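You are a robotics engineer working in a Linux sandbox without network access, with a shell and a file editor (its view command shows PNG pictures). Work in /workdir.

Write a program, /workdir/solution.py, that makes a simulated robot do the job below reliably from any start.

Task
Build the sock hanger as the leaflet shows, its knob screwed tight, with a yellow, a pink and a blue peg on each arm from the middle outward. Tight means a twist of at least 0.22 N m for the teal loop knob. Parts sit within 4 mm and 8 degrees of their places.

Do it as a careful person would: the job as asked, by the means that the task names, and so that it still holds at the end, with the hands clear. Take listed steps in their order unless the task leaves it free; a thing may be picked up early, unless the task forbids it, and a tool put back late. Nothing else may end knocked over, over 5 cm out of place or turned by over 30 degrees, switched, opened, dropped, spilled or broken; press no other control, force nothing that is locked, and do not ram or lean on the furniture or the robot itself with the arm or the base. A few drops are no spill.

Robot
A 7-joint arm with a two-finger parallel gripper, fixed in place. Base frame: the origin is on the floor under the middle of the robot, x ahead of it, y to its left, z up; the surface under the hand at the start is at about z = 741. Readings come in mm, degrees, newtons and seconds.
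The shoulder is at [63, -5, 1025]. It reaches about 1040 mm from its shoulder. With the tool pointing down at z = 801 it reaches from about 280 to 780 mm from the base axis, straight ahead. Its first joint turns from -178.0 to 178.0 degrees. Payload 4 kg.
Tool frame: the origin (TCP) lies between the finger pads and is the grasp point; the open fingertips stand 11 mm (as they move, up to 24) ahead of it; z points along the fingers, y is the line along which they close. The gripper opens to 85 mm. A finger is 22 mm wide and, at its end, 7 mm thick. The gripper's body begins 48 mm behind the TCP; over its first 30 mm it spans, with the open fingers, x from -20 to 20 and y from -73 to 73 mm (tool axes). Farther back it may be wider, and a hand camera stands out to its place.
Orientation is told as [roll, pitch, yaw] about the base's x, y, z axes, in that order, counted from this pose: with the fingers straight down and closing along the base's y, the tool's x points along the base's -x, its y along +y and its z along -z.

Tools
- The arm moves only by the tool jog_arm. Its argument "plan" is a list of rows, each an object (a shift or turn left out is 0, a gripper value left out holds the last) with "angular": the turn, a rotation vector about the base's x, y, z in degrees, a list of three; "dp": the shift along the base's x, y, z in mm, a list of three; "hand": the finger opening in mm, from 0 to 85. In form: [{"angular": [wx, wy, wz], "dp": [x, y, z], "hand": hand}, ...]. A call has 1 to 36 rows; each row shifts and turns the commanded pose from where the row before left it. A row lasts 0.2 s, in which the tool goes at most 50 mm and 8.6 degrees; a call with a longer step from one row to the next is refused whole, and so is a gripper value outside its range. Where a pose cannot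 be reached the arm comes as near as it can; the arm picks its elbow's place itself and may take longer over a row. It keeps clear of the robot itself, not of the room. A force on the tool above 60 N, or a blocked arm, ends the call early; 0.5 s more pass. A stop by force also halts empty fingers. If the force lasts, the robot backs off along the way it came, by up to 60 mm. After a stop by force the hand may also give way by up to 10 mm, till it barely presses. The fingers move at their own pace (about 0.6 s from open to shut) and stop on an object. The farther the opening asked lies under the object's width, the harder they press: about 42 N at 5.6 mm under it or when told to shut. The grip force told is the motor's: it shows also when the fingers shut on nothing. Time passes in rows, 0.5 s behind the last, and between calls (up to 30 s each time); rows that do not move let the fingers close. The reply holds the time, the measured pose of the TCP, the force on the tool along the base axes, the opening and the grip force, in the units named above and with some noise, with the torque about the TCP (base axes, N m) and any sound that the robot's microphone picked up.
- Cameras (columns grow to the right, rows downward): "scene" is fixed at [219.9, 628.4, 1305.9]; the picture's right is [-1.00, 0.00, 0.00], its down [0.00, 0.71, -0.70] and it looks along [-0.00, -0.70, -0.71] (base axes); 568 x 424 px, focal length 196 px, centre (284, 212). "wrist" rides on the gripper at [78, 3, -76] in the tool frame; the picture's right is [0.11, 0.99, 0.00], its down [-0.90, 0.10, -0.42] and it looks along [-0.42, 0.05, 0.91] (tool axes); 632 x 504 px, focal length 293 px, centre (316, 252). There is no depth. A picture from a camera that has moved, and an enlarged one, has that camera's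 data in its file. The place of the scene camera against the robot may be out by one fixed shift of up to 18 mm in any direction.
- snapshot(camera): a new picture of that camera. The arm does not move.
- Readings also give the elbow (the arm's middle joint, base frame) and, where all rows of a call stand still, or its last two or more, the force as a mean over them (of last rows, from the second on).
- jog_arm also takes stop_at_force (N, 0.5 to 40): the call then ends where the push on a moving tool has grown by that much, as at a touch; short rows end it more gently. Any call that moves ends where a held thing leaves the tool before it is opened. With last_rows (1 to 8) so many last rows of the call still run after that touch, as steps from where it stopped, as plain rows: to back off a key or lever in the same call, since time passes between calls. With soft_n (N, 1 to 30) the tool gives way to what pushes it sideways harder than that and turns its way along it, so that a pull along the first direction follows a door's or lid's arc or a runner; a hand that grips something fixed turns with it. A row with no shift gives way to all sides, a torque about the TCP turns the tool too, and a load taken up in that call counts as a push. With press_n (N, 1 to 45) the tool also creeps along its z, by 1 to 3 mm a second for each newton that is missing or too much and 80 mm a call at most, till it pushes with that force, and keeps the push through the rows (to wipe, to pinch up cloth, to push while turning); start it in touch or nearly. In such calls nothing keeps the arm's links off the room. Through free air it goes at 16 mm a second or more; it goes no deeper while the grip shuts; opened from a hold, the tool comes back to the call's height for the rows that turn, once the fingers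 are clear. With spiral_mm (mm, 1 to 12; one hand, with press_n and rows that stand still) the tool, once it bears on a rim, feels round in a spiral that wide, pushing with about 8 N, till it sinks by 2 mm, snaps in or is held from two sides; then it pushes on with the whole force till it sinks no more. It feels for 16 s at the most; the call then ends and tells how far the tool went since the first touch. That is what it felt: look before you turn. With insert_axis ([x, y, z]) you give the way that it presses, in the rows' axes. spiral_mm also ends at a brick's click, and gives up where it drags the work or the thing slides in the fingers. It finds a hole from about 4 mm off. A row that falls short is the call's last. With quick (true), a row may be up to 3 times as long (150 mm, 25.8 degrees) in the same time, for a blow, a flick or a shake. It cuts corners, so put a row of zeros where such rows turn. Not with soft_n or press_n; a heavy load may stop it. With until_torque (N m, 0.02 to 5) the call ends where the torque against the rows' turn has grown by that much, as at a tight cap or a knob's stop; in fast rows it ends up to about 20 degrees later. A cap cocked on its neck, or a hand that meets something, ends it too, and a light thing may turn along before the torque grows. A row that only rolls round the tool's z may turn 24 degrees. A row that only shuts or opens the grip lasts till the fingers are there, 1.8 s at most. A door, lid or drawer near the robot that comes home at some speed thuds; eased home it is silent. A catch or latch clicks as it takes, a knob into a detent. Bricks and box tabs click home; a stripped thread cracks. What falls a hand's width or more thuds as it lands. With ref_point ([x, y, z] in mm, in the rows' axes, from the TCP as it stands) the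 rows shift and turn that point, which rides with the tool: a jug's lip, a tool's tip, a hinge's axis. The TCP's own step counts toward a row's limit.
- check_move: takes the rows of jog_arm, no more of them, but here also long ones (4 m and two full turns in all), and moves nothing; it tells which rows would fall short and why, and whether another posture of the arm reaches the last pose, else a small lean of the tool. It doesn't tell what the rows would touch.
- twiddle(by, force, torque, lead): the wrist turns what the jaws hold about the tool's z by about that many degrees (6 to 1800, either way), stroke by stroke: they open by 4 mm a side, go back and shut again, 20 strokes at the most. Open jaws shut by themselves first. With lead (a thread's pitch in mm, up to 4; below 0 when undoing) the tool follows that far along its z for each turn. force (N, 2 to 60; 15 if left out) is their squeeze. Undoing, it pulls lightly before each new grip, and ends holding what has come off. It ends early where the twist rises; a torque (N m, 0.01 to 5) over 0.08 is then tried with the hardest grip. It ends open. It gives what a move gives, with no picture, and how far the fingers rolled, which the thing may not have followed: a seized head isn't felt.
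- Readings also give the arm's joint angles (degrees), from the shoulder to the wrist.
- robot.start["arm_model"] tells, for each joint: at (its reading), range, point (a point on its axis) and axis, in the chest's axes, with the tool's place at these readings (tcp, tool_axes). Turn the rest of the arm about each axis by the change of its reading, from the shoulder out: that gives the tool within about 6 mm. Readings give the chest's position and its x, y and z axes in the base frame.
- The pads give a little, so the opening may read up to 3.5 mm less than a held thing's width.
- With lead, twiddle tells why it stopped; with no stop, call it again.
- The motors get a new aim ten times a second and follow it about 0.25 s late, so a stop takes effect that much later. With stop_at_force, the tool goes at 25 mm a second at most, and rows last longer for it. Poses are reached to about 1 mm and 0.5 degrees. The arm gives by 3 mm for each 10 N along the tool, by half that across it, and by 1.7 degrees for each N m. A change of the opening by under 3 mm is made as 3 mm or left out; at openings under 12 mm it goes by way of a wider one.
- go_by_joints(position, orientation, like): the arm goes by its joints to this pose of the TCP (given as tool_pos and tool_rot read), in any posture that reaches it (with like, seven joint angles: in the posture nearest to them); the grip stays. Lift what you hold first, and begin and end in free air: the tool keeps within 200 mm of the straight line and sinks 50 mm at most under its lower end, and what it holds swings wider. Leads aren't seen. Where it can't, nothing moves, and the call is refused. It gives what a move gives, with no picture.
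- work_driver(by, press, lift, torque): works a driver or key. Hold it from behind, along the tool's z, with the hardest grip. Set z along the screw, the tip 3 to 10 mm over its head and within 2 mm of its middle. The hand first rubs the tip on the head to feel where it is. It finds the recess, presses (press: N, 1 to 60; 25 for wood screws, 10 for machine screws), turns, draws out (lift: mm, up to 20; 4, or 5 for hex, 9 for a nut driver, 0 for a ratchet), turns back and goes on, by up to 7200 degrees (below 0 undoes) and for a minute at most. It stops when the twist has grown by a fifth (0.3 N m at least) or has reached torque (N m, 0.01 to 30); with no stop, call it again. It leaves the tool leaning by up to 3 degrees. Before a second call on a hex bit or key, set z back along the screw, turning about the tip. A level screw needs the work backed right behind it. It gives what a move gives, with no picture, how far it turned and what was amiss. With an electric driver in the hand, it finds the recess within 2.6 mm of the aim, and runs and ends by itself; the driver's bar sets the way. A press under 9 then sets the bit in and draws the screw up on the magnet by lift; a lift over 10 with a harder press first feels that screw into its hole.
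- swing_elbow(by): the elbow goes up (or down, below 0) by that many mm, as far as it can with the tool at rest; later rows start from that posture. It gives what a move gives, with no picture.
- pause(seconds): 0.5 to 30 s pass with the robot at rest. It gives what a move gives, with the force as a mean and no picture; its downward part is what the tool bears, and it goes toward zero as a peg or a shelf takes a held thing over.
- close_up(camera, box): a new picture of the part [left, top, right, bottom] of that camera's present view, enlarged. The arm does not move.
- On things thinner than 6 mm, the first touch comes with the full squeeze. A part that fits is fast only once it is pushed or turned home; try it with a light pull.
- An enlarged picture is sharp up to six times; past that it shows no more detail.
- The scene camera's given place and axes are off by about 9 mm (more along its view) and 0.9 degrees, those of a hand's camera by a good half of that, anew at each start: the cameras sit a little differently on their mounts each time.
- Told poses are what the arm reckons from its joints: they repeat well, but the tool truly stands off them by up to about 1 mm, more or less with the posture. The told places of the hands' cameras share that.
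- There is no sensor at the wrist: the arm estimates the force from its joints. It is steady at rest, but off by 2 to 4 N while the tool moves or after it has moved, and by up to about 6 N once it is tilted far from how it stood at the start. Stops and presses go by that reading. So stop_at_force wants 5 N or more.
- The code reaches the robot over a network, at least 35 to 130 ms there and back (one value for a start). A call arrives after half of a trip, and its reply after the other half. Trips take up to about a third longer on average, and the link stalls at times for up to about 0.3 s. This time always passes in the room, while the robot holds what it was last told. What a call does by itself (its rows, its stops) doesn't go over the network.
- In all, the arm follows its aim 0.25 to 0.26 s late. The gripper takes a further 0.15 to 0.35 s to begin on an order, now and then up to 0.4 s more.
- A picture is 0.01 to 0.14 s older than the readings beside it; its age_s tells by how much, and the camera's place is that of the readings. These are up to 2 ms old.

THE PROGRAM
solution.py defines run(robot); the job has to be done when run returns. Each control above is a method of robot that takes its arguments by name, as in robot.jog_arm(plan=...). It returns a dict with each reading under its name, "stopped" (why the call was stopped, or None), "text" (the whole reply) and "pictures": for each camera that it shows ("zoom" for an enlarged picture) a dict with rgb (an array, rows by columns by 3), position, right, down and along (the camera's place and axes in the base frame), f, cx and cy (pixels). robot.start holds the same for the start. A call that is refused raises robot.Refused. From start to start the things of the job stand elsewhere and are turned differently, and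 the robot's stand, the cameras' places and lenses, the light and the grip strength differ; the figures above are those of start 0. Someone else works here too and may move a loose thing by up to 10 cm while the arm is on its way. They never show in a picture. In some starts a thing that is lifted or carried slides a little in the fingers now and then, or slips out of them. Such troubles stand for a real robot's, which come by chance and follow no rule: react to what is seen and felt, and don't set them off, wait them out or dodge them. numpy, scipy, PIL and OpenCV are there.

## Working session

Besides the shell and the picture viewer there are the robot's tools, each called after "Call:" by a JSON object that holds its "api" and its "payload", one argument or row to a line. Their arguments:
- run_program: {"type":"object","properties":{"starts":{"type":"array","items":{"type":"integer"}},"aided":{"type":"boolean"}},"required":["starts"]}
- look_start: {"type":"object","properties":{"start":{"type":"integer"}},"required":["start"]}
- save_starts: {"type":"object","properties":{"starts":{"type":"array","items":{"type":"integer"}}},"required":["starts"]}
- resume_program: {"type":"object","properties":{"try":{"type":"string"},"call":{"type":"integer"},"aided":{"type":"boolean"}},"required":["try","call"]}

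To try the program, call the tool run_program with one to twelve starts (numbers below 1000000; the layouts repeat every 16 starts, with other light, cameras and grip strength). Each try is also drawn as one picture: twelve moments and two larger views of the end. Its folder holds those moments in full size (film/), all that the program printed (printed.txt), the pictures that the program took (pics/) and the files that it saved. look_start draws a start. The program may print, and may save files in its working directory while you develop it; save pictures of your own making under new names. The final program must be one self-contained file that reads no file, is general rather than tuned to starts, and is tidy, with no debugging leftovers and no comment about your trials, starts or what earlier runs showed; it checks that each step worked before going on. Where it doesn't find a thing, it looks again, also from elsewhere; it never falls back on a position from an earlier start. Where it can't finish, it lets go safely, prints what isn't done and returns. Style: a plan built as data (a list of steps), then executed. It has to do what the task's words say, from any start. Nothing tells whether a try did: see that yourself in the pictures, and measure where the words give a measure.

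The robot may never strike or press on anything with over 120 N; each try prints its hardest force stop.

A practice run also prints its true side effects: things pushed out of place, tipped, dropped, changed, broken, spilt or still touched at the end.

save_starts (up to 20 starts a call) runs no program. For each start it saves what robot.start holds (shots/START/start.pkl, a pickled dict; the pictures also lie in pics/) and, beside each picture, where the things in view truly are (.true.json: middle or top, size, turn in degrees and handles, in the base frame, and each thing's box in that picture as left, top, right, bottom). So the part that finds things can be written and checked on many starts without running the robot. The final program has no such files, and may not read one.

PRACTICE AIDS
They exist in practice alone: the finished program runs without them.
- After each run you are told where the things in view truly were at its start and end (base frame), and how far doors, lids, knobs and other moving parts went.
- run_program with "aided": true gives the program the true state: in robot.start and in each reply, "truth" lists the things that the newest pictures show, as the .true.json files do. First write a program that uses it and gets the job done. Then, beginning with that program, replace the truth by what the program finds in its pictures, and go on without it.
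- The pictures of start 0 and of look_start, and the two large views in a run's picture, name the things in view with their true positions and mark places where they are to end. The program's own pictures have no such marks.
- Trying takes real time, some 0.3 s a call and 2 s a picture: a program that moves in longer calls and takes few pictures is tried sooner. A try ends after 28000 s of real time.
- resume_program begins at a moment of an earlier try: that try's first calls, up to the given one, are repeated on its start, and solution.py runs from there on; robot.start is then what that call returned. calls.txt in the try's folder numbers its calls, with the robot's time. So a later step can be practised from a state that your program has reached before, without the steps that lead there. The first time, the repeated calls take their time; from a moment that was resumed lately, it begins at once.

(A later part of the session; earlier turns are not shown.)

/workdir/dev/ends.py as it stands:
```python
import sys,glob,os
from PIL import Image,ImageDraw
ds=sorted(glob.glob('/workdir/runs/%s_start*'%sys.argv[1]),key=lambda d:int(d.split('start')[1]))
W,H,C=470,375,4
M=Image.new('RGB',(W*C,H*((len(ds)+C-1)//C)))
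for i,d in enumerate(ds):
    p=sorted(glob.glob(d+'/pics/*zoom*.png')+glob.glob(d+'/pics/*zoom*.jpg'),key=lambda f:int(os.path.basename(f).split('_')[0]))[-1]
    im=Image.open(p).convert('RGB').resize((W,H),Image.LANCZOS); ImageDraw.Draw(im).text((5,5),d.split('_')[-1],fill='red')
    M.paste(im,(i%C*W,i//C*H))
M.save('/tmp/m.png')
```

Call:
{"api": "run_program", "payload": {
  "starts": [56,58,65,66,67,68,69,70,71,72,73,78]
}}

```text
start 56: the program ran to its end; ended at 1277 s after 730 calls; force stops 0; side effects: none; picture: runs/029_start56/film.png
truly, at the start (base frame, mm): sock hanger stand middle [514.0, 283.0, 849.0], turned -147.0 degrees; teal hanger arm middle [522.0, 666.0, 779.0], turned -8.0 degrees; teal hanger arm middle [532.0, 609.0, 781.0], turned 4.0 degrees; teal hanger arm middle [513.0, 553.0, 781.0], turned -8.0 degrees; teal hanger arm middle [511.0, 498.0, 781.0], turned -18.0 degrees; white hub cover middle [674.0, 608.0, 771.0], turned -95.0 degrees; teal loop knob middle [667.0, 511.0, 782.0], turned -80.0 degrees; yellow hanging peg middle [561.0, -86.0, 800.0], turned 97.0 degrees; yellow hanging peg middle [390.0, -130.0, 800.0], turned 83.0 degrees; yellow hanging peg middle [478.0, -34.0, 800.0], turned -94.0 degrees; yellow hanging peg middle [564.0, 13.0, 800.0], turned -98.0 degrees; pink hanging peg middle [393.0, -31.0, 800.0], turned 97.0 degrees; pink hanging peg middle [559.0, -136.0, 800.0], turned -97.0 degrees; pink hanging peg middle [391.0, -80.0, 800.0], turned 94.0 degrees; pink hanging peg middle [479.0, 16.0, 800.0], turned 88.0 degrees; blue hanging peg middle [474.0, -133.0, 800.0], turned 98.0 degrees
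truly, at the end (base frame, mm): sock hanger stand middle [514.0, 283.0, 849.0], turned -147.0 degrees; teal hanger arm middle [606.0, 265.0, 908.0], turned -11.0 degrees; teal hanger arm middle [533.0, 375.0, 908.0], turned 78.0 degrees; teal hanger arm middle [495.0, 191.0, 908.0], turned -102.0 degrees; teal hanger arm middle [422.0, 303.0, 908.0], turned 169.0 degrees; white hub cover middle [513.0, 283.0, 930.0], turned 144.0 degrees; teal loop knob middle [514.0, 283.0, 958.0], turned -166.0 degrees; yellow hanging peg middle [498.0, 210.0, 907.0], turned 78.0 degrees; yellow hanging peg middle [528.0, 357.0, 907.0], turned 78.0 degrees; yellow hanging peg middle [441.0, 298.0, 907.0], turned -12.0 degrees; yellow hanging peg middle [588.0, 269.0, 907.0], turned 168.0 degrees; pink hanging peg middle [626.0, 262.0, 907.0], turned -12.0 degrees; pink hanging peg middle [402.0, 306.0, 907.0], turned -12.0 degrees; pink hanging peg middle [490.0, 171.0, 907.0], turned 78.0 degrees; pink hanging peg middle [536.0, 395.0, 907.0], turned 78.0 degrees; blue hanging peg middle [363.0, 314.0, 907.0], turned 169.0 degrees

start 58: the program ran to its end; ended at 1508 s after 791 calls; force stops 0; side effects: none; picture: runs/029_start58/film.png
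truly, at the start (base frame, mm): sock hanger stand middle [611.0, 243.0, 834.0], turned -148.0 degrees; teal hanger arm middle [507.0, 657.0, 751.0], turned 144.0 degrees; teal hanger arm middle [538.0, 550.0, 770.0], turned -4.0 degrees; teal hanger arm middle [542.0, 493.0, 770.0], turned 0.0 degrees; teal hanger arm middle [530.0, 446.0, 770.0], turned -4.0 degrees; white hub cover middle [680.0, 559.0, 761.0], turned -54.0 degrees; teal loop knob middle [666.0, 441.0, 765.0], turned -148.0 degrees; yellow hanging peg middle [655.0, -97.0, 787.0], turned 80.0 degrees; yellow hanging peg middle [497.0, -144.0, 787.0], turned 90.0 degrees; yellow hanging peg middle [575.0, -50.0, 787.0], turned -80.0 degrees; yellow hanging peg middle [654.0, -4.0, 787.0], turned 90.0 degrees; pink hanging peg middle [496.0, -51.0, 787.0], turned 90.0 degrees; pink hanging peg middle [655.0, -143.0, 787.0], turned -100.0 degrees; pink hanging peg middle [497.0, -97.0, 787.0], turned -94.0 degrees; pink hanging peg middle [575.0, -4.0, 787.0], turned -93.0 degrees; blue hanging peg middle [576.0, -143.0, 787.0], turned 86.0 degrees
truly, at the end (base frame, mm): sock hanger stand middle [611.0, 243.0, 834.0], turned -150.0 degrees; teal hanger arm middle [696.0, 220.0, 888.0], turned -15.0 degrees; teal hanger arm middle [633.0, 328.0, 889.0], turned 75.0 degrees; teal hanger arm middle [526.0, 265.0, 888.0], turned 165.0 degrees; teal hanger arm middle [588.0, 158.0, 888.0], turned -105.0 degrees; white hub cover middle [611.0, 243.0, 909.0], turned 18.0 degrees; teal loop knob middle [611.0, 243.0, 935.0], turned -42.0 degrees; yellow hanging peg middle [629.0, 311.0, 888.0], turned 75.0 degrees; yellow hanging peg middle [543.0, 260.0, 888.0], turned 165.0 degrees; yellow hanging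 peg middle [593.0, 176.0, 888.0], turned -105.0 degrees; yellow hanging peg middle [679.0, 224.0, 888.0], turned 165.0 degrees; pink hanging peg middle [583.0, 140.0, 888.0], turned 76.0 degrees; pink hanging peg middle [714.0, 214.0, 888.0], turned -16.0 degrees; pink hanging peg middle [507.0, 270.0, 888.0], turned -16.0 degrees; pink hanging peg middle [638.0, 346.0, 888.0], turned 75.0 degrees; blue hanging peg middle [573.0, 104.0, 888.0], turned 74.0 degrees
solution.py:2098: UserWarning: Gimbal lock detected. Setting third angle to zero since it is not possible to uniquely determine all angles.
  note("set down", move.goal.frame)  #D

start 65: the program ran to its end; ended at 1436 s after 769 calls; force stops 0; side effects: none; picture: runs/029_start65/film.png
truly, at the start (base frame, mm): sock hanger stand middle [524.0, 89.0, 847.0], turned 6.0 degrees; teal hanger arm middle [533.0, 582.0, 778.0], turned -14.0 degrees; teal hanger arm middle [524.0, 522.0, 778.0], turned 2.0 degrees; teal hanger arm middle [526.0, 458.0, 778.0], turned -3.0 degrees; teal hanger arm middle [515.0, 407.0, 776.0], turned -5.0 degrees; white hub cover middle [681.0, 526.0, 769.0], turned 37.0 degrees; teal loop knob middle [647.0, 432.0, 773.0], turned 109.0 degrees; yellow hanging peg middle [662.0, -212.0, 797.0], turned 79.0 degrees; yellow hanging peg middle [486.0, -228.0, 797.0], turned 79.0 degrees; yellow hanging peg middle [589.0, -147.0, 797.0], turned -93.0 degrees; yellow hanging peg middle [682.0, -115.0, 797.0], turned 79.0 degrees; pink hanging peg middle [506.0, -130.0, 797.0], turned 79.0 degrees; pink hanging peg middle [653.0, -261.0, 797.0], turned 79.0 degrees; pink hanging peg middle [496.0, -179.0, 797.0], turned 79.0 degrees; pink hanging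 peg middle [599.0, -98.0, 797.0], turned -99.0 degrees; blue hanging peg middle [569.0, -245.0, 797.0], turned 79.0 degrees
truly, at the end (base frame, mm): sock hanger stand middle [524.0, 89.0, 847.0], turned 4.0 degrees; teal hanger arm middle [585.0, 161.0, 906.0], turned 49.0 degrees; teal hanger arm middle [463.0, 17.0, 906.0], turned -130.0 degrees; teal hanger arm middle [595.0, 28.0, 906.0], turned -40.0 degrees; teal hanger arm middle [453.0, 150.0, 906.0], turned 140.0 degrees; white hub cover middle [523.0, 88.0, 928.0], turned -105.0 degrees; teal loop knob middle [524.0, 89.0, 956.0], turned -166.0 degrees; yellow hanging peg middle [476.0, 32.0, 905.0], turned -130.0 degrees; yellow hanging peg middle [573.0, 146.0, 905.0], turned 50.0 degrees; yellow hanging peg middle [467.0, 137.0, 905.0], turned -41.0 degrees; yellow hanging peg middle [581.0, 41.0, 905.0], turned -41.0 degrees; pink hanging peg middle [437.0, 163.0, 905.0], turned 139.0 degrees; pink hanging peg middle [612.0, 15.0, 905.0], turned -41.0 degrees; pink hanging peg middle [599.0, 177.0, 905.0], turned 49.0 degrees; pink hanging peg middle [451.0, 2.0, 905.0], turned 50.0 degrees; blue hanging peg middle [407.0, 188.0, 905.0], turned 139.0 degrees

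start 66: the program ran to its end; ended at 1604 s after 897 calls; force stops 0; side effects: none; picture: runs/029_start66/film.png
truly, at the start (base frame, mm): sock hanger stand middle [590.0, 281.0, 836.0], turned -66.0 degrees; teal hanger arm middle [556.0, 718.0, 772.0], turned -4.0 degrees; teal hanger arm middle [549.0, 660.0, 772.0], turned 7.0 degrees; teal hanger arm middle [560.0, 616.0, 772.0], turned 1.0 degrees; teal hanger arm middle [498.0, 557.0, 770.0], turned -23.0 degrees; white hub cover middle [695.0, 676.0, 763.0], turned 34.0 degrees; teal loop knob middle [701.0, 459.0, 764.0], turned -1.0 degrees; yellow hanging peg middle [601.0, -68.0, 790.0], turned 93.0 degrees; yellow hanging peg middle [445.0, -122.0, 790.0], turned 92.0 degrees; yellow hanging peg middle [520.0, -25.0, 790.0], turned -79.0 degrees; yellow hanging peg middle [597.0, 25.0, 790.0], turned 98.0 degrees; pink hanging peg middle [440.0, -29.0, 790.0], turned 93.0 degrees; pink hanging peg middle [603.0, -115.0, 790.0], turned 93.0 degrees; pink hanging peg middle [442.0, -75.0, 790.0], turned -85.0 degrees; pink hanging peg middle [517.0, 21.0, 790.0], turned 93.0 degrees; blue hanging peg middle [524.0, -119.0, 790.0], turned 95.0 degrees
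truly, at the end (base frame, mm): sock hanger stand middle [590.0, 281.0, 836.0], turned -65.0 degrees; teal hanger arm middle [559.0, 198.0, 892.0], turned -111.0 degrees; teal hanger arm middle [673.0, 251.0, 891.0], turned -20.0 degrees; teal hanger arm middle [621.0, 364.0, 891.0], turned 70.0 degrees; teal hanger arm middle [507.0, 311.0, 892.0], turned 160.0 degrees; white hub cover middle [590.0, 280.0, 912.0], turned -96.0 degrees; teal loop knob middle [590.0, 281.0, 938.0], turned 19.0 degrees; yellow hanging peg middle [565.0, 215.0, 891.0], turned 70.0 degrees; yellow hanging peg middle [614.0, 347.0, 891.0], turned -110.0 degrees; yellow hanging peg middle [657.0, 257.0, 891.0], turned 160.0 degrees; yellow hanging peg middle [524.0, 305.0, 891.0], turned 160.0 degrees; pink hanging peg middle [692.0, 245.0, 891.0], turned -20.0 degrees; pink hanging peg middle [489.0, 318.0, 891.0], turned 160.0 degrees; pink hanging peg middle [628.0, 381.0, 891.0], turned 70.0 degrees; pink hanging peg middle [551.0, 180.0, 891.0], turned 69.0 degrees; blue hanging peg middle [641.0, 417.0, 891.0], turned 70.0 degrees

start 67: the program ran to its end; ended at 1356 s after 752 calls; force stops 0; side effects: none; picture: runs/029_start67/film.png
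truly, at the start (base frame, mm): sock hanger stand middle [571.0, 194.0, 843.0], turned -110.0 degrees; teal hanger arm middle [452.0, 603.0, 777.0], turned 21.0 degrees; teal hanger arm middle [464.0, 552.0, 777.0], turned 33.0 degrees; teal hanger arm middle [488.0, 508.0, 777.0], turned 25.0 degrees; teal hanger arm middle [492.0, 456.0, 777.0], turned 15.0 degrees; white hub cover middle [597.0, 617.0, 768.0], turned -112.0 degrees; teal loop knob middle [611.0, 480.0, 772.0], turned 12.0 degrees; yellow hanging peg middle [591.0, -106.0, 795.0], turned 69.0 degrees; yellow hanging peg middle [423.0, -117.0, 795.0], turned 78.0 degrees; yellow hanging peg middle [523.0, -42.0, 795.0], turned 78.0 degrees; yellow hanging peg middle [612.0, -13.0, 795.0], turned 78.0 degrees; pink hanging peg middle [444.0, -24.0, 795.0], turned 87.0 degrees; pink hanging peg middle [581.0, -152.0, 795.0], turned -93.0 degrees; pink hanging peg middle [433.0, -71.0, 795.0], turned -111.0 degrees; pink hanging peg middle [533.0, 5.0, 795.0], turned 78.0 degrees; blue hanging peg middle [502.0, -134.0, 795.0], turned 78.0 degrees
truly, at the end (base frame, mm): sock hanger stand middle [571.0, 194.0, 843.0], turned -110.0 degrees; teal hanger arm middle [534.0, 276.0, 899.0], turned 114.0 degrees; teal hanger arm middle [653.0, 231.0, 899.0], turned 24.0 degrees; teal hanger arm middle [608.0, 112.0, 899.0], turned -66.0 degrees; teal hanger arm middle [490.0, 157.0, 899.0], turned -155.0 degrees; white hub cover middle [572.0, 193.0, 920.0], turned 101.0 degrees; teal loop knob middle [571.0, 194.0, 946.0], turned 37.0 degrees; yellow hanging peg middle [637.0, 224.0, 898.0], turned -156.0 degrees; yellow hanging peg middle [507.0, 165.0, 898.0], turned 25.0 degrees; yellow hanging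 peg middle [541.0, 259.0, 898.0], turned 114.0 degrees; yellow hanging peg middle [601.0, 129.0, 898.0], turned 114.0 degrees; pink hanging peg middle [615.0, 94.0, 898.0], turned 113.0 degrees; pink hanging peg middle [472.0, 149.0, 898.0], turned -156.0 degrees; pink hanging peg middle [672.0, 239.0, 898.0], turned 25.0 degrees; pink hanging peg middle [526.0, 294.0, 898.0], turned 114.0 degrees; blue hanging peg middle [631.0, 59.0, 898.0], turned 114.0 degrees

start 68: the program ran to its end; ended at 1437 s after 804 calls; force stops 0; side effects: none; picture: runs/029_start68/film.png
truly, at the start (base frame, mm): sock hanger stand middle [628.0, 326.0, 848.0], turned 115.0 degrees; teal hanger arm middle [595.0, 648.0, 780.0], turned 0.0 degrees; teal hanger arm middle [588.0, 600.0, 780.0], turned -6.0 degrees; teal hanger arm middle [590.0, 539.0, 780.0], turned -1.0 degrees; teal hanger arm middle [580.0, 486.0, 780.0], turned -2.0 degrees; white hub cover middle [732.0, 597.0, 771.0], turned -101.0 degrees; teal loop knob middle [729.0, 496.0, 782.0], turned -85.0 degrees; yellow hanging peg middle [695.0, -49.0, 799.0], turned 84.0 degrees; yellow hanging peg middle [526.0, -78.0, 799.0], turned -106.0 degrees; yellow hanging peg middle [619.0, 9.0, 799.0], turned 84.0 degrees; yellow hanging peg middle [706.0, 48.0, 799.0], turned 87.0 degrees; pink hanging peg middle [536.0, 18.0, 799.0], turned 84.0 degrees; pink hanging peg middle [690.0, -97.0, 799.0], turned 84.0 degrees; pink hanging peg middle [531.0, -30.0, 799.0], turned 84.0 degrees; pink hanging peg middle [624.0, 57.0, 799.0], turned -106.0 degrees; blue hanging peg middle [608.0, -88.0, 799.0], turned -99.0 degrees
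truly, at the end (base frame, mm): sock hanger stand middle [628.0, 326.0, 848.0], turned 114.0 degrees; teal hanger arm middle [595.0, 240.0, 905.0], turned -111.0 degrees; teal hanger arm middle [714.0, 293.0, 905.0], turned -21.0 degrees; teal hanger arm middle [660.0, 412.0, 905.0], turned 69.0 degrees; teal hanger arm middle [542.0, 359.0, 905.0], turned 159.0 degrees; white hub cover middle [628.0, 327.0, 927.0], turned 165.0 degrees; teal loop knob middle [628.0, 326.0, 954.0], turned 30.0 degrees; yellow hanging peg middle [696.0, 299.0, 904.0], turned 159.0 degrees; yellow hanging peg middle [559.0, 352.0, 904.0], turned -21.0 degrees; yellow hanging peg middle [602.0, 258.0, 904.0], turned -111.0 degrees; yellow hanging peg middle [655.0, 395.0, 904.0], turned 69.0 degrees; pink hanging peg middle [588.0, 221.0, 904.0], turned -112.0 degrees; pink hanging peg middle [668.0, 432.0, 904.0], turned -111.0 degrees; pink hanging peg middle [523.0, 366.0, 904.0], turned 159.0 degrees; pink hanging peg middle [733.0, 286.0, 904.0], turned -21.0 degrees; blue hanging peg middle [575.0, 185.0, 904.0], turned 69.0 degrees

start 69: the program ran to its end; ended at 1444 s after 751 calls; force stops 0; side effects: none; picture: runs/029_start69/film.png
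truly, at the start (base frame, mm): sock hanger stand middle [584.0, 210.0, 845.0], turned 109.0 degrees; teal hanger arm middle [509.0, 648.0, 761.0], turned 105.0 degrees; teal hanger arm middle [523.0, 540.0, 780.0], turned -18.0 degrees; teal hanger arm middle [523.0, 484.0, 780.0], turned -6.0 degrees; teal hanger arm middle [488.0, 396.0, 761.0], turned -149.0 degrees; white hub cover middle [676.0, 542.0, 770.0], turned -77.0 degrees; teal loop knob middle [653.0, 434.0, 775.0], turned -126.0 degrees; yellow hanging peg middle [673.0, -145.0, 798.0], turned 85.0 degrees; yellow hanging peg middle [506.0, -177.0, 798.0], turned 92.0 degrees; yellow hanging peg middle [596.0, -90.0, 798.0], turned 75.0 degrees; yellow hanging peg middle [681.0, -50.0, 798.0], turned -86.0 degrees; pink hanging peg middle [515.0, -82.0, 798.0], turned -97.0 degrees; pink hanging peg middle [668.0, -193.0, 798.0], turned 78.0 degrees; pink hanging peg middle [511.0, -130.0, 798.0], turned 75.0 degrees; pink hanging peg middle [601.0, -42.0, 798.0], turned 89.0 degrees; blue hanging peg middle [587.0, -185.0, 798.0], turned 79.0 degrees
truly, at the end (base frame, mm): sock hanger stand middle [584.0, 210.0, 845.0], turned 109.0 degrees; teal hanger arm middle [665.0, 170.0, 902.0], turned -26.0 degrees; teal hanger arm middle [625.0, 291.0, 902.0], turned 63.0 degrees; teal hanger arm middle [504.0, 250.0, 902.0], turned 153.0 degrees; teal hanger arm middle [545.0, 129.0, 902.0], turned -116.0 degrees; white hub cover middle [584.0, 209.0, 923.0], turned -24.0 degrees; teal loop knob middle [584.0, 210.0, 950.0], turned -48.0 degrees; yellow hanging peg middle [520.0, 242.0, 901.0], turned 153.0 degrees; yellow hanging peg middle [649.0, 177.0, 901.0], turned 154.0 degrees; yellow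 hanging peg middle [553.0, 146.0, 901.0], turned 63.0 degrees; yellow hanging peg middle [617.0, 275.0, 901.0], turned 64.0 degrees; pink hanging peg middle [683.0, 160.0, 901.0], turned -26.0 degrees; pink hanging peg middle [487.0, 260.0, 901.0], turned 154.0 degrees; pink hanging peg middle [635.0, 309.0, 901.0], turned -116.0 degrees; pink hanging peg middle [535.0, 111.0, 901.0], turned 63.0 degrees; blue hanging peg middle [718.0, 144.0, 901.0], turned -26.0 degrees
solution.py:1937: UserWarning: Gimbal lock detected. Setting third angle to zero since it is not possible to uniquely determine all angles.
  note("take", part.kind, part.frame, "grip", grip.frame, grip.width, grip.cost, self.planner.play(part, grip))  #D
solution.py:2098: UserWarning: Gimbal lock detected. Setting third angle to zero since it is not possible to uniquely determine all angles.
  note("set down", move.goal.frame)  #D

start 70: the program ran to its end; ended at 1623 s after 869 calls; force stops 0; side effects: none; picture: runs/029_start70/film.png
truly, at the start (base frame, mm): sock hanger stand middle [379.0, 140.0, 826.0], turned 168.0 degrees; teal hanger arm middle [350.0, 606.0, 761.0], turned 28.0 degrees; teal hanger arm middle [362.0, 540.0, 761.0], turned 4.0 degrees; teal hanger arm middle [479.0, 523.0, 759.0], turned -156.0 degrees; teal hanger arm middle [373.0, 409.0, 751.0], turned -24.0 degrees; white hub cover middle [490.0, 604.0, 752.0], turned -2.0 degrees; teal loop knob middle [501.0, 465.0, 756.0], turned -77.0 degrees; yellow hanging peg middle [561.0, -50.0, 779.0], turned 115.0 degrees; yellow hanging peg middle [434.0, -161.0, 779.0], turned 115.0 degrees; yellow hanging peg middle [468.0, -41.0, 779.0], turned 115.0 degrees; yellow hanging peg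 middle [521.0, 36.0, 779.0], turned 115.0 degrees; pink hanging peg middle [394.0, -75.0, 779.0], turned 115.0 degrees; pink hanging peg middle [581.0, -93.0, 779.0], turned 115.0 degrees; pink hanging peg middle [414.0, -118.0, 779.0], turned 115.0 degrees; pink hanging peg middle [448.0, 2.0, 779.0], turned -65.0 degrees; blue hanging peg middle [508.0, -127.0, 779.0], turned 110.0 degrees
truly, at the end (base frame, mm): sock hanger stand middle [380.0, 141.0, 826.0], turned 166.0 degrees; teal hanger arm middle [334.0, 218.0, 882.0], turned 121.0 degrees; teal hanger arm middle [302.0, 96.0, 882.0], turned -150.0 degrees; teal hanger arm middle [425.0, 63.0, 882.0], turned -60.0 degrees; teal hanger arm middle [457.0, 186.0, 882.0], turned 30.0 degrees; white hub cover middle [380.0, 141.0, 904.0], turned 39.0 degrees; teal loop knob middle [380.0, 141.0, 930.0], turned -91.0 degrees; yellow hanging peg middle [416.0, 79.0, 881.0], turned 121.0 degrees; yellow hanging peg middle [343.0, 203.0, 881.0], turned 122.0 degrees; yellow hanging peg middle [318.0, 105.0, 881.0], turned -150.0 degrees; yellow hanging peg middle [441.0, 178.0, 881.0], turned 30.0 degrees; pink hanging peg middle [285.0, 87.0, 882.0], turned 31.0 degrees; pink hanging peg middle [435.0, 46.0, 881.0], turned 121.0 degrees; pink hanging peg middle [323.0, 235.0, 881.0], turned 122.0 degrees; pink hanging peg middle [474.0, 197.0, 882.0], turned -150.0 degrees; blue hanging peg middle [454.0, 13.0, 881.0], turned 120.0 degrees

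start 71: the program ran to its end; ended at 2029 s after 1036 calls; force stops 0; side effects: none; picture: runs/029_start71/film.png
truly, at the start (base frame, mm): sock hanger stand middle [439.0, 232.0, 836.0], turned 162.0 degrees; teal hanger arm middle [399.0, 541.0, 769.0], turned 8.0 degrees; teal hanger arm middle [406.0, 488.0, 769.0], turned 8.0 degrees; teal hanger arm middle [408.0, 435.0, 769.0], turned 1.0 degrees; teal hanger arm middle [416.0, 387.0, 769.0], turned 4.0 degrees; white hub cover middle [548.0, 528.0, 760.0], turned -85.0 degrees; teal loop knob middle [573.0, 390.0, 765.0], turned -83.0 degrees; yellow hanging peg middle [592.0, -75.0, 787.0], turned 97.0 degrees; yellow hanging peg middle [437.0, -144.0, 787.0], turned 97.0 degrees; yellow hanging peg middle [505.0, -38.0, 787.0], turned 97.0 degrees; yellow hanging peg middle [580.0, 20.0, 787.0], turned 89.0 degrees; pink hanging peg middle [424.0, -48.0, 787.0], turned 97.0 degrees; pink hanging peg middle [599.0, -123.0, 787.0], turned -84.0 degrees; pink hanging peg middle [430.0, -96.0, 787.0], turned 97.0 degrees; pink hanging peg middle [499.0, 10.0, 787.0], turned 106.0 degrees; blue hanging peg middle [518.0, -133.0, 787.0], turned 97.0 degrees
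truly, at the end (base frame, mm): sock hanger stand middle [429.0, 222.0, 836.0], turned 173.0 degrees; teal hanger arm middle [359.0, 164.0, 892.0], turned -140.0 degrees; teal hanger arm middle [485.0, 151.0, 892.0], turned -52.0 degrees; teal hanger arm middle [500.0, 279.0, 892.0], turned 39.0 degrees; teal hanger arm middle [372.0, 292.0, 892.0], turned 130.0 degrees; white hub cover middle [428.0, 222.0, 914.0], turned -54.0 degrees; teal loop knob middle [429.0, 222.0, 940.0], turned -88.0 degrees; yellow hanging peg middle [474.0, 165.0, 891.0], turned 128.0 degrees; yellow hanging peg middle [374.0, 176.0, 891.0], turned -141.0 degrees; yellow hanging peg middle [383.0, 277.0, 891.0], turned 129.0 degrees; yellow hanging peg middle [486.0, 267.0, 891.0], turned -141.0 degrees; pink hanging peg middle [359.0, 307.0, 891.0], turned 129.0 degrees; pink hanging peg middle [498.0, 135.0, 892.0], turned -51.0 degrees; pink hanging peg middle [344.0, 151.0, 891.0], turned -141.0 degrees; pink hanging peg middle [514.0, 291.0, 891.0], turned 39.0 degrees; blue hanging peg middle [335.0, 337.0, 892.0], turned 128.0 degrees

start 72: the program ran to its end; ended at 1414 s after 799 calls; force stops 0; side effects: none; picture: runs/029_start72/film.png
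truly, at the start (base frame, mm): sock hanger stand middle [514.0, 283.0, 849.0], turned -147.0 degrees; teal hanger arm middle [522.0, 666.0, 779.0], turned -8.0 degrees; teal hanger arm middle [532.0, 609.0, 781.0], turned 4.0 degrees; teal hanger arm middle [513.0, 553.0, 781.0], turned -8.0 degrees; teal hanger arm middle [511.0, 498.0, 781.0], turned -18.0 degrees; white hub cover middle [674.0, 608.0, 771.0], turned -95.0 degrees; teal loop knob middle [667.0, 511.0, 782.0], turned -80.0 degrees; yellow hanging peg middle [561.0, -86.0, 800.0], turned 97.0 degrees; yellow hanging peg middle [390.0, -130.0, 800.0], turned 83.0 degrees; yellow hanging peg middle [478.0, -34.0, 800.0], turned -94.0 degrees; yellow hanging peg middle [564.0, 13.0, 800.0], turned -98.0 degrees; pink hanging peg middle [393.0, -31.0, 800.0], turned 97.0 degrees; pink hanging peg middle [559.0, -136.0, 800.0], turned -97.0 degrees; pink hanging peg middle [391.0, -80.0, 800.0], turned 94.0 degrees; pink hanging peg middle [479.0, 16.0, 800.0], turned 88.0 degrees; blue hanging peg middle [474.0, -133.0, 800.0], turned 98.0 degrees
truly, at the end (base frame, mm): sock hanger stand middle [514.0, 284.0, 849.0], turned -147.0 degrees; teal hanger arm middle [606.0, 263.0, 908.0], turned -13.0 degrees; teal hanger arm middle [535.0, 375.0, 908.0], turned 77.0 degrees; teal hanger arm middle [494.0, 191.0, 908.0], turned -102.0 degrees; teal hanger arm middle [422.0, 304.0, 908.0], turned 167.0 degrees; white hub cover middle [513.0, 284.0, 930.0], turned -22.0 degrees; teal loop knob middle [514.0, 284.0, 958.0], turned -165.0 degrees; yellow hanging peg middle [498.0, 210.0, 907.0], turned 79.0 degrees; yellow hanging peg middle [530.0, 357.0, 907.0], turned 77.0 degrees; yellow hanging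 peg middle [441.0, 300.0, 907.0], turned -13.0 degrees; yellow hanging peg middle [588.0, 268.0, 907.0], turned 167.0 degrees; pink hanging peg middle [626.0, 259.0, 907.0], turned -13.0 degrees; pink hanging peg middle [402.0, 308.0, 907.0], turned -13.0 degrees; pink hanging peg middle [490.0, 171.0, 907.0], turned 77.0 degrees; pink hanging peg middle [539.0, 396.0, 907.0], turned 77.0 degrees; blue hanging peg middle [364.0, 317.0, 907.0], turned 167.0 degrees

start 73: the program ran to its end; ended at 1559 s after 883 calls; force stops 0; side effects: none; picture: runs/029_start73/film.png
truly, at the start (base frame, mm): sock hanger stand middle [545.0, 180.0, 829.0], turned 30.0 degrees; teal hanger arm middle [582.0, 606.0, 745.0], turned -10.0 degrees; teal hanger arm middle [541.0, 536.0, 762.0], turned -6.0 degrees; teal hanger arm middle [526.0, 482.0, 762.0], turned -17.0 degrees; teal hanger arm middle [522.0, 403.0, 757.0], turned 1.0 degrees; white hub cover middle [680.0, 510.0, 753.0], turned 0.0 degrees; teal loop knob middle [661.0, 411.0, 763.0], turned 48.0 degrees; yellow hanging peg middle [729.0, -46.0, 780.0], turned 97.0 degrees; yellow hanging peg middle [585.0, -139.0, 780.0], turned -65.0 degrees; yellow hanging peg middle [636.0, -23.0, 780.0], turned -83.0 degrees; yellow hanging peg middle [701.0, 47.0, 780.0], turned 105.0 degrees; pink hanging peg middle [557.0, -46.0, 780.0], turned 97.0 degrees; pink hanging peg middle [742.0, -92.0, 780.0], turned 106.0 degrees; pink hanging peg middle [571.0, -92.0, 780.0], turned -71.0 degrees; pink hanging peg middle [623.0, 24.0, 780.0], turned 106.0 degrees; blue hanging peg middle [664.0, -116.0, 780.0], turned 106.0 degrees
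truly, at the end (base frame, mm): sock hanger stand middle [544.0, 181.0, 829.0], turned 29.0 degrees; teal hanger arm middle [519.0, 93.0, 886.0], turned -106.0 degrees; teal hanger arm middle [457.0, 205.0, 886.0], turned 165.0 degrees; teal hanger arm middle [570.0, 268.0, 886.0], turned 73.0 degrees; teal hanger arm middle [632.0, 156.0, 886.0], turned -16.0 degrees; white hub cover middle [544.0, 181.0, 907.0], turned 58.0 degrees; teal loop knob middle [544.0, 181.0, 934.0], turned 89.0 degrees; yellow hanging peg middle [524.0, 112.0, 885.0], turned 74.0 degrees; yellow hanging peg middle [565.0, 251.0, 885.0], turned -107.0 degrees; yellow hanging peg middle [475.0, 199.0, 885.0], turned -16.0 degrees; yellow hanging peg middle [615.0, 161.0, 885.0], turned -17.0 degrees; pink hanging peg middle [513.0, 74.0, 885.0], turned 73.0 degrees; pink hanging peg middle [652.0, 151.0, 885.0], turned -16.0 degrees; pink hanging peg middle [438.0, 210.0, 885.0], turned -16.0 degrees; pink hanging peg middle [576.0, 288.0, 885.0], turned 72.0 degrees; blue hanging peg middle [400.0, 221.0, 885.0], turned 164.0 degrees

start 78: the program ran to its end; ended at 1537 s after 832 calls; force stops 0; side effects: none; picture: runs/029_start78/film.png
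truly, at the start (base frame, mm): sock hanger stand middle [489.0, 359.0, 835.0], turned 83.0 degrees; teal hanger arm middle [459.0, 733.0, 751.0], turned 160.0 degrees; teal hanger arm middle [474.0, 652.0, 770.0], turned -6.0 degrees; teal hanger arm middle [456.0, 603.0, 770.0], turned -4.0 degrees; teal hanger arm middle [465.0, 548.0, 770.0], turned -18.0 degrees; white hub cover middle [610.0, 663.0, 761.0], turned 39.0 degrees; yellow hanging peg middle [613.0, -11.0, 788.0], turned 98.0 degrees; yellow hanging peg middle [461.0, -79.0, 788.0], turned -77.0 degrees; yellow hanging peg middle [528.0, 25.0, 788.0], turned 98.0 degrees; yellow hanging peg middle [601.0, 82.0, 788.0], turned 98.0 degrees; pink hanging peg middle [448.0, 14.0, 788.0], turned 98.0 degrees; pink hanging peg middle [620.0, -58.0, 788.0], turned 98.0 degrees; pink hanging peg middle [454.0, -33.0, 788.0], turned 106.0 degrees; pink hanging peg middle [521.0, 72.0, 788.0], turned 107.0 degrees; blue hanging peg middle [540.0, -69.0, 788.0], turned -91.0 degrees; blue hanging peg middle [607.0, 36.0, 788.0], turned 98.0 degrees
truly, at the end (base frame, mm): sock hanger stand middle [487.0, 358.0, 835.0], turned 71.0 degrees; teal hanger arm middle [567.0, 398.0, 890.0], turned 26.0 degrees; teal hanger arm middle [526.0, 278.0, 890.0], turned -64.0 degrees; teal hanger arm middle [407.0, 319.0, 890.0], turned -154.0 degrees; teal hanger arm middle [447.0, 437.0, 890.0], turned 117.0 degrees; white hub cover middle [488.0, 358.0, 912.0], turned 60.0 degrees; teal loop knob middle [487.0, 358.0, 938.0], turned 52.0 degrees; yellow hanging peg middle [456.0, 421.0, 890.0], turned 117.0 degrees; yellow hanging peg middle [518.0, 294.0, 889.0], turned -64.0 degrees; yellow hanging peg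 middle [423.0, 327.0, 890.0], turned 27.0 degrees; yellow hanging peg middle [551.0, 389.0, 890.0], turned -153.0 degrees; pink hanging peg middle [534.0, 261.0, 890.0], turned 116.0 degrees; pink hanging peg middle [439.0, 455.0, 890.0], turned 117.0 degrees; pink hanging peg middle [584.0, 407.0, 890.0], turned 26.0 degrees; pink hanging peg middle [390.0, 311.0, 890.0], turned 27.0 degrees; blue hanging peg middle [551.0, 226.0, 890.0], turned -64.0 degrees
```

```bash
cd /workdir; cat dev/sum.sh; sh dev/sum.sh 029; grep -H twists runs/029_start*/out.txt | sed 's/runs.029_//; s/.out.txt//'; grep -H "turns" runs/029_start71/out.txt; python3 dev/ends.py 029
```

```text
for d in $(ls -d runs/$1_start* | sort -V); do echo "== $d"; grep -hE "Trying|Stopped|built|CRASH|Error|not clear|Looking" $d/out.txt | sed -E 's/Trying again to [^,]*, as/!/; s/Not done.*//' | tr '\n' ' ' | cut -c1-${2:-520}; echo; done
== runs/029_start56
[728] The hanger is built. 

== runs/029_start58
[184] ! the fingers did not get the arm. [788] The hanger is built. 

== runs/029_start65
[767] The hanger is built. 

== runs/029_start66
[689] ! the blue peg slipped out of the fingers. [895] The hanger is built. 

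== runs/029_start67
[209] ! the knob does not lie as expected. [749] The hanger is built. 

== runs/029_start68
[802] The hanger is built. 

== runs/029_start69
[134] ! one arm is missing. [748] The hanger is built. 

== runs/029_start70
[129] ! the arm does not get where it is sent (it falls short). [867] The hanger is built. 

== runs/029_start71
[146] ! the arm slipped out of the fingers. [182] ! the arm slipped out of the fingers. [272] ! the arm cannot be set down with this grip. [309] ! the fingers did not get the arm. [358] ! there is no clear way for the hand. [1034] The hanger is built. 

== runs/029_start72
[171] ! the fingers met something on their way to the arm. [796] The hanger is built. 

== runs/029_start73
[60] ! the arm slipped out of the fingers. [610] ! the pink peg slipped out of the fingers. [881] The hanger is built. 

== runs/029_start78
[93] ! the arm slipped out of the fingers. [141] ! the arm does not lie as expected. [830] The hanger is built. 

start56:[273] twists [0.5 0.5] 39.70
start58:[349] twists [0.36 0.32 0.41] 43.80
start65:[297] twists [0.18 0.07 0.16 0.44 0.47] 40.10
start66:[300] twists [0.09 0.52 0.34] 24.80
start66:[322] twists by loop [0.39 0.63] 22.90
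start67:[292] twists [0.21 0.36 0.52] 38.60
start68:[312] twists [0.28 0.2  0.28 0.58] 22.90
start68:[332] twists by loop [0.42 0.45] 22.10
start69:[317] twists [0.31 0.44] 39.00
start70:[381] twists [0.12 0.49 0.32] 21.70
start70:[409] twists by loop [0.38 0.44] 20.00
start71:[559] twists [0.33 0.34 0.32] 23.80
start71:[588] twists by loop [0.32 0.44] 22.00
start72:[323] twists [0.35 0.46] 30.50
start73:[370] twists [0.43 0.26 0.52] 28.80
start73:[390] twists by loop [0.36 0.6 ] 28.40
start78:[358] twists [0.25 0.29 0.22 0.15 0.29 0.49] 22.60
start78:[384] twists by loop [0.53 0.46] 22.20
runs/029_start71/out.txt:[1005] turns [-0.17 -1.12 -0.68  0.71]
runs/029_start71/out.txt:[1028] turns [-0.04 -0.51 -0.94  0.37]
```

View /tmp/m.png

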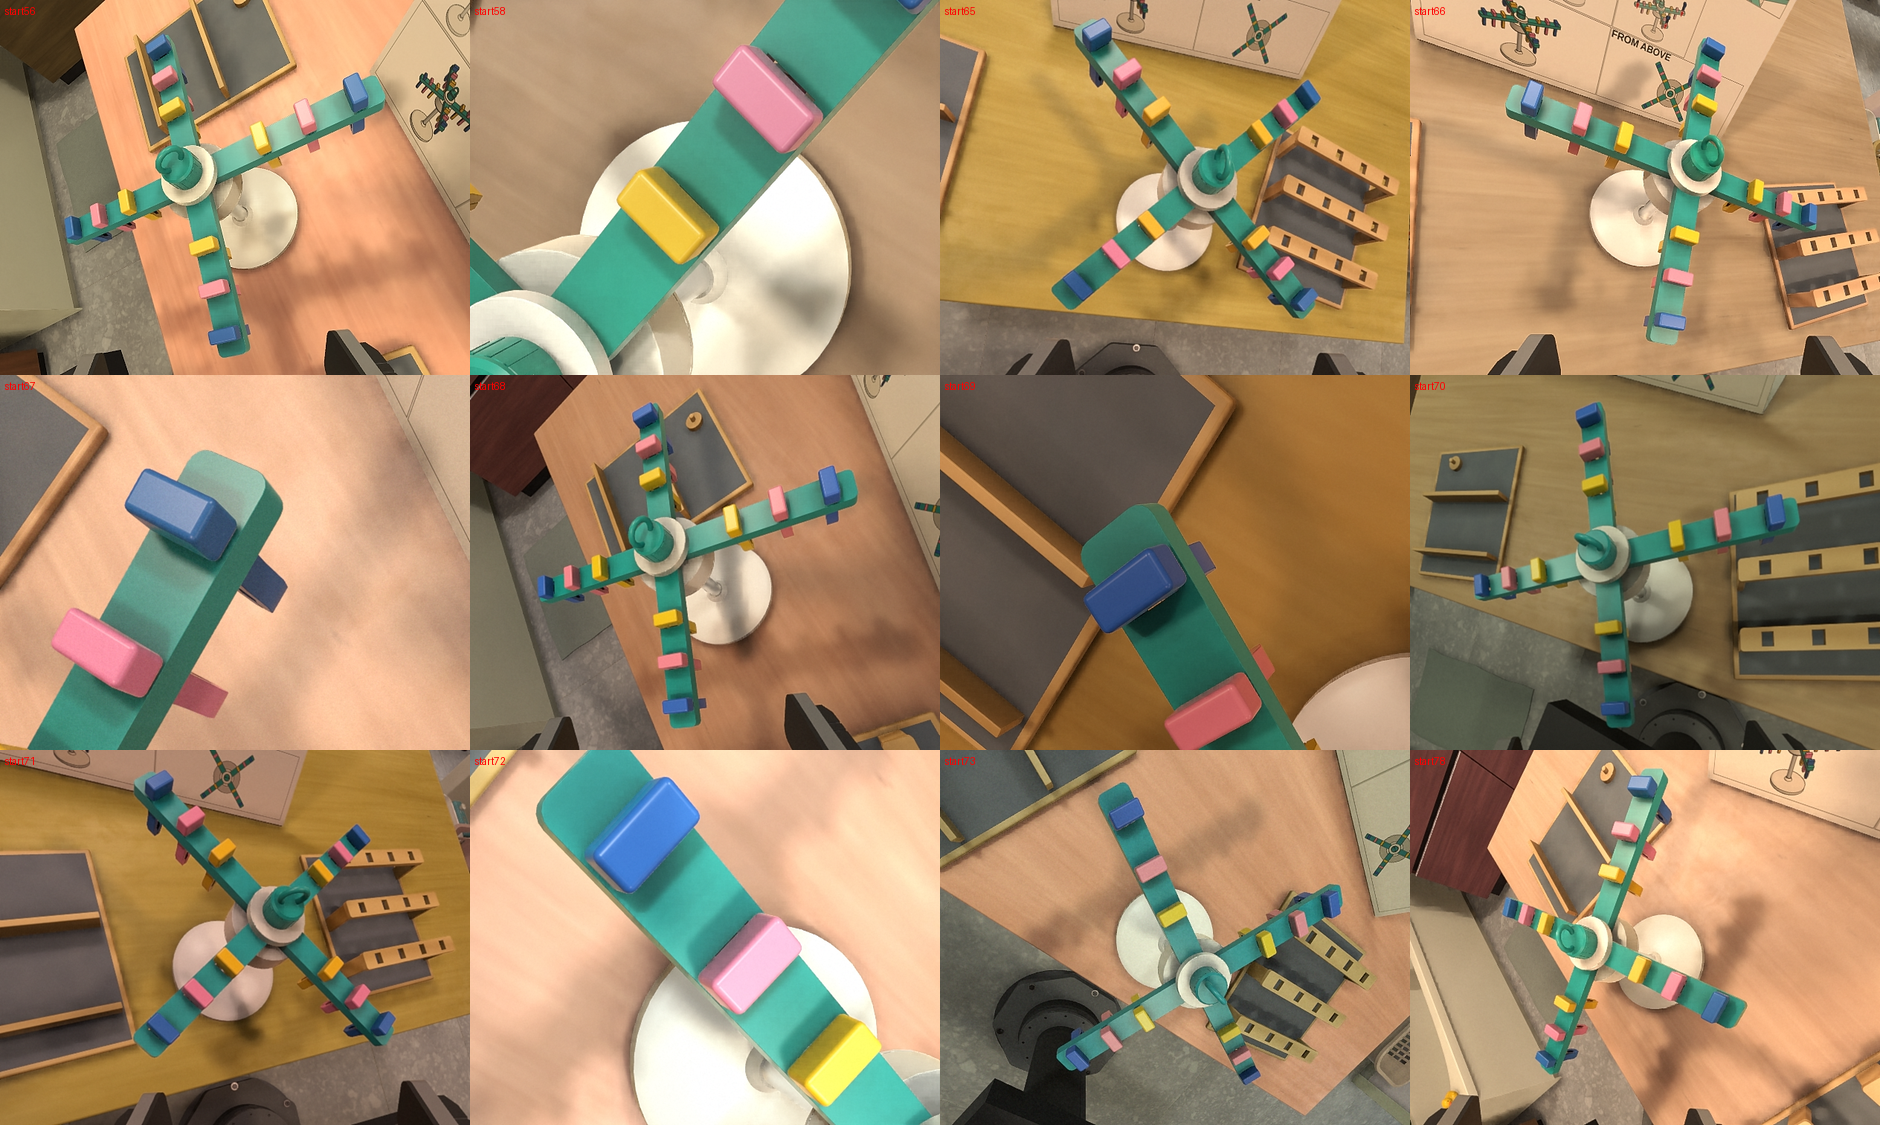

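```bash
cd /workdir && awk -F'[][]' '$2>=125 && $2<=480' runs/029_start71/out.txt | grep -v "righted\|track\|  hanger \[\|entered" | cut -c1-190
```

```text
[130]   held [-0.3  0.   0.3 -0.   0.1 -0.1] 0.94 25.00 
[130]   down 1 [-0.3 -0.   1.2 -0.1  0.2 -0.3] [-0.76  1.09  0.6 ]
[133]   sighting arm 4 [ 0.9 -0.2 -0.3 -0.2  2.1 -0.3] 1.00
[133] SAVED arm
[133] take arm [340.1 433.3 774.8  -1.8   0.1   0.8] grip [  8.9   0.   27.5 180.   24.  180. ] 24.91 0.28 10
[139]   seen [ 0.3 -0.  -0.2  1.6  0.  -0.1] 1.00
[144]   shut 25.40 [-0.  -0.   0.1  0.1 -0.2  0. ] [ 1.64 -0.38 -0.04]
[146] Trying again to set the four arms into the hub, as the arm slipped out of the fingers.
[152]   sighting arm 1 [-0.2  0.1  0.4 -0.2  0.5  0.3] 0.00
[167] stock arm [332.9 447.3 803.  -93.1  17.8  -1.5] 0.94
[167] SAVED arm
[167] take arm [332.9 447.3 803.4 -93.1  17.8  -1.5] grip [105.  -18.    5.7  90.    0.  180. ] 11.31 2.75 10
[172]   by joints [42.5, 51.6, -7.6, 17.1, -5.4, 117.6, 129.9] [ 43.69  51.68   0.    16.39 -11.69 118.3  131.02] None
[176]   seen [ 0.2  0.3  0.4  1.5  0.1 -0.3] 0.97
[181]   shut 11.70 [-0.2  0.5  0.1 -0.  -0.3  0.3] [1.13 0.66 0.57]
[182] Trying again to set the four arms into the hub, as the arm slipped out of the fingers.
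[189]   sighting arm 1 [ 0.1  0.1 -0.2  0.  -0.4 -0.3] 0.00
[196] stock arm [333.5 448.  801.9 -92.5  17.2  -1.9] 0.88
[196] SAVED arm
[196] take arm [333.5 448.  802.  -92.5  17.2  -1.9] grip [105.  -18.    5.7  90.    0.  180. ] 11.31 2.75 10
[201]   by joints [38.5, 57.0, -33.0, 20.2, 14.9, 117.7, 123.6] [ 43.57  52.35   0.    16.39 -12.63 124.65 128.91] it found no way there; nothing moved
[205]   seen [ 0.2 -1.   0.7  1.1  0.2  1. ] 1.00
[210]   shut 11.70 [ 0.2  0.   0.3  0.  -0.1  0.1] [ 1.24 -0.29 -0.55]
[217]   held [-2.6  3.7 -0.3 -0.7 -0.1 -2.5] 0.85 11.70 
[217]   host [ 1.1 -0.   0.   0.  -0.   0.1] 0.92
[219]   held [-0.5  2.2  0.  -0.5  0.1 -1.2] 0.87 11.70 
[219]   host [ 0.1 -0.1  0.   0.  -0.   0.3] 0.90
[222]   stir 3.50 [ 0.59  0.8  -1.58] [1.36 0.79 1.27]
[224]   stir 6 [ 0.09  0.   -3.68] [-0.72 -0.76  2.06]
[225]   stir 6 [ 0.39  0.3  -4.18] [-1.46 -0.66  1.91]
[228]   held [ 17.4 -64.2   0.   -2.    1.   34.7] 0.64 15.60 
[228]   down 1 [ 18.6 -64.1   4.2  -1.    1.6  34.6] [2.64 2.44 4.16]
[236]   by joints [65.8, 7.9, -4.9, 65.9, 26.9, 105.4, -91.4] [ 69.78   7.8    0.    66.01  25.96 105.11 -90.9 ] None
[240]   hanger sought [-0.2 -3.1  0.   0.   0.  -0.4] 0.94
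[247]   hanger sought [-0.1  0.   0.   0.   0.  -0. ] 0.93
[250]   held [ 24.7  71.1   2.9   0.1   1.  -39.5] 0.74 11.70 
[250]   host [ 1.1  2.2  0.  -0.  -0.   0. ] 1.00
[252]   held [ 0.9 -2.9 -0.4  0.8 -0.5  1.7] 0.89 11.70 
[252]   host [ 0.7  1.6  0.  -0.   0.   0.1] 0.36
[256]   stir 6 [ 0.14 -0.09 -3.87] [1.29 1.66 2.29]
[257]   stir 6 [ 0.24 -0.59 -4.17] [0.75 0.72 1.57]
[260]   held [ 24.5 -70.6  -2.2  -1.5  -0.7  40. ] 0.63 15.20 
[260]   down 1 [ 24.3 -70.1   2.   -0.7   0.1  39.5] [2.12 1.78 2.91]
[268]   hanger sought [ 2.4  0.7  0.   0.  -0.  -0.1] 0.06
[272]   hanger sought [-14.2  -5.8  -0.   -0.    0.   11.5] 0.98
[272] Trying again to set the four arms into the hub, as the arm cannot be set down with this grip.
[272] set down [594.4 132.8 752.1 -90.    0.   97.5]
[275]   held [  1.5  29.6   1.    0.8   0.  -14.2] 0.85 11.70 
[296] stock arm [591.  149.6 750.8 -90.2  -0.2 102.7] 0.91
[296] SAVED arm
[296] take arm [591.  149.6 751.6 -90.2  -0.2 102.7] grip [102.3 -19.8   5.7 -90.    0.  -12. ] 11.31 5.82 10
[302]   seen [-0.5  2.5  0.1  0.5 -0.  -2.2] 1.00
[307]   shut 0.00 [-0.7 -0.9 -0.2 -0.1 -0.1 -0. ] [ 1.49  1.19 -0.34]
[309] Trying again to set the four arms into the hub, as the fingers did not get the arm.
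[317]   by joints [78.6, -11.9, -3.0, 106.9, 35.3, 82.5, -54.4] [ 83.24 -11.98   0.   107.23  36.23  83.3  -56.03] None
[319]   sighting arm 1 [-0.   2.5  1.6  0.   1.1 -1.9] 0.01
[326] stock arm [636.8 220.2 750.4 -90.2  -0.1 110. ] 0.85
[326] SAVED arm
[326] take arm [636.8 220.2 751.6 -90.2  -0.1 110. ] grip [102.3 -19.8   5.7 -90.    0.  -12. ] 11.31 7.82 10
[332]   seen [ 0.9  1.4 -0.3  0.3 -0.  -1.4] 1.00
[337]   shut 11.70 [ 0.2  0.4 -0.5 -0.1 -0.2 -0.1] [1.79 0.17 1.06]
[345]   held [ 0.6  0.1  0.4  0.1 -0.   0.2] 0.98 11.70 
[345]   host [ 0.  0.  0. -0.  0.  0.] 0.00
[347]   held [-0.   0.   0.   0.1  0.   0.1] 0.97 11.70 
[347]   host [ 0.  0.  0. -0.  0.  0.] 0.00
[350]   stir 3.50 [-0.05  0.84 -1.68] [2.96 1.21 3.22]
[352]   stir 6 [ 0.15  0.94 -3.78] [2.72 1.48 4.05]
[353]   stir 6 [ 0.15  0.54 -4.08] [2.06 1.64 3.25]
[356]   held [ 77.6  98.4   0.5   0.6   0.6 -75.8] 0.57 16.00 
[356]   down 1 [ 78.1  98.4   3.3   0.    1.2 -75.5] [ 0.38 -1.03  0.89]
[358] Trying again to set the four arms into the hub, as there is no clear way for the hand.
[358] set down [345.8 508.5 783.7 -40.    0.1   7.5]
[361]   held [ 0.9  7.9  4.6  0.6  2.1 -6.8] 0.46 11.70 
[373]   by joints [-24.2, 24.0, -0.1, 64.1, -37.7, 114.6, 106.7] [-23.91  23.91   0.    64.18 -37.61 114.43 106.53] None
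[375]   hanger sought [ 1.8 -4.7  0.   0.   0.  -0.2] 0.97
[382] stock arm [347.5 540.8 785.8 179.6   0.2  -2.6] 0.99
[382] SAVED arm
[382] take arm [347.5 540.8 786.6 179.6   0.2  -2.6] grip [ 35.   -0.  -13.8   0.    0.  180. ] 24.91 0.58 10
[388]   seen [-0.2 -0.5  1.  -0.3  0.1  0.1] 0.99
[393]   shut 25.00 [ 0.2  0.8 -0.4 -0.3  0.2 -0.3] [ 1.57  1.2  -1.16]
[394] set down [377.7 575.7 760.6 180.    0.  -52.5]
[398]   held [-0.   0.3  0.2  0.1 -0.  -0.3] 1.00 25.00 
[409] SAVED arm
[409] take arm [377.7 575.1 760.1 179.5  -0.  -52.4] grip [  0.   15.7 -26.2  -0.  -45.   90. ] 13.40 2.00 10
[414]   seen [-0.1 -1.3  1.6  0.5  0.  -0.1] 1.00
[419]   shut 13.70 [ 0.3  0.1 -0.2 -0.  -0.2  0.1] [ 1.09 -0.21 -0.02]
[420] set down [611.1 255.9 752.1  90.    0.   67.5]
[425]   by joints [47.6, 24.5, 1.0, 81.1, 46.6, 64.2, -87.0] [ 47.07  24.57   0.    81.15  47.    64.61 -87.05] None
[428]   held [ 0.3  0.2  0.2  0.2 -0.1  0.4] 0.77 13.70 
[439] SAVED arm
[439] take arm [610.3 255.9 752.2  90.5   0.2  67.3] grip [ 105.    18.     5.7  -90.     0.  -180. ] 11.31 2.75 10
[444]   seen [ 0.8 -0.3  0.3 -1.7 -0.   0.5] 0.93
[449]   shut 11.70 [ 0.4 -0.1 -0.3  0.2  0.   0.3] [2.23 0.64 0.03]
[458]   held [-0.4 -2.1 -0.2  0.7 -0.2  1.1] 0.90 11.70 
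[458]   host [-0.   2.9  0.  -0.  -0.   0.1] 0.99
[460]   held [-0.  -0.4 -0.1  0.2 -0.2 -0.4] 0.93 11.70 
[460]   host [-0.   0.   0.   0.  -0.  -0.6] 0.95
[466]   held [-0.1  1.   0.2  0.5  0.1 -1.4] 0.97 11.70 
[466]   down 1 [-0.4  1.1  1.6  0.5  0.2 -1.4] [0.28 1.43 0.15]
[469]   sighting arm 1 [ 0.5  0.7  1.2 -0.9  2.  -0.2] 0.96
[469] SAVED cover
[469] take cover [ 546.4  526.5  755.3   -0.6    0.7 -179.7] grip [  1.7  -0.5  19.5 180.  -12.  165. ] 54.58 0.07 10
[476]   seen [-2.1 -0.5  1.7  0.7 -0.5  0. ] 1.00
```

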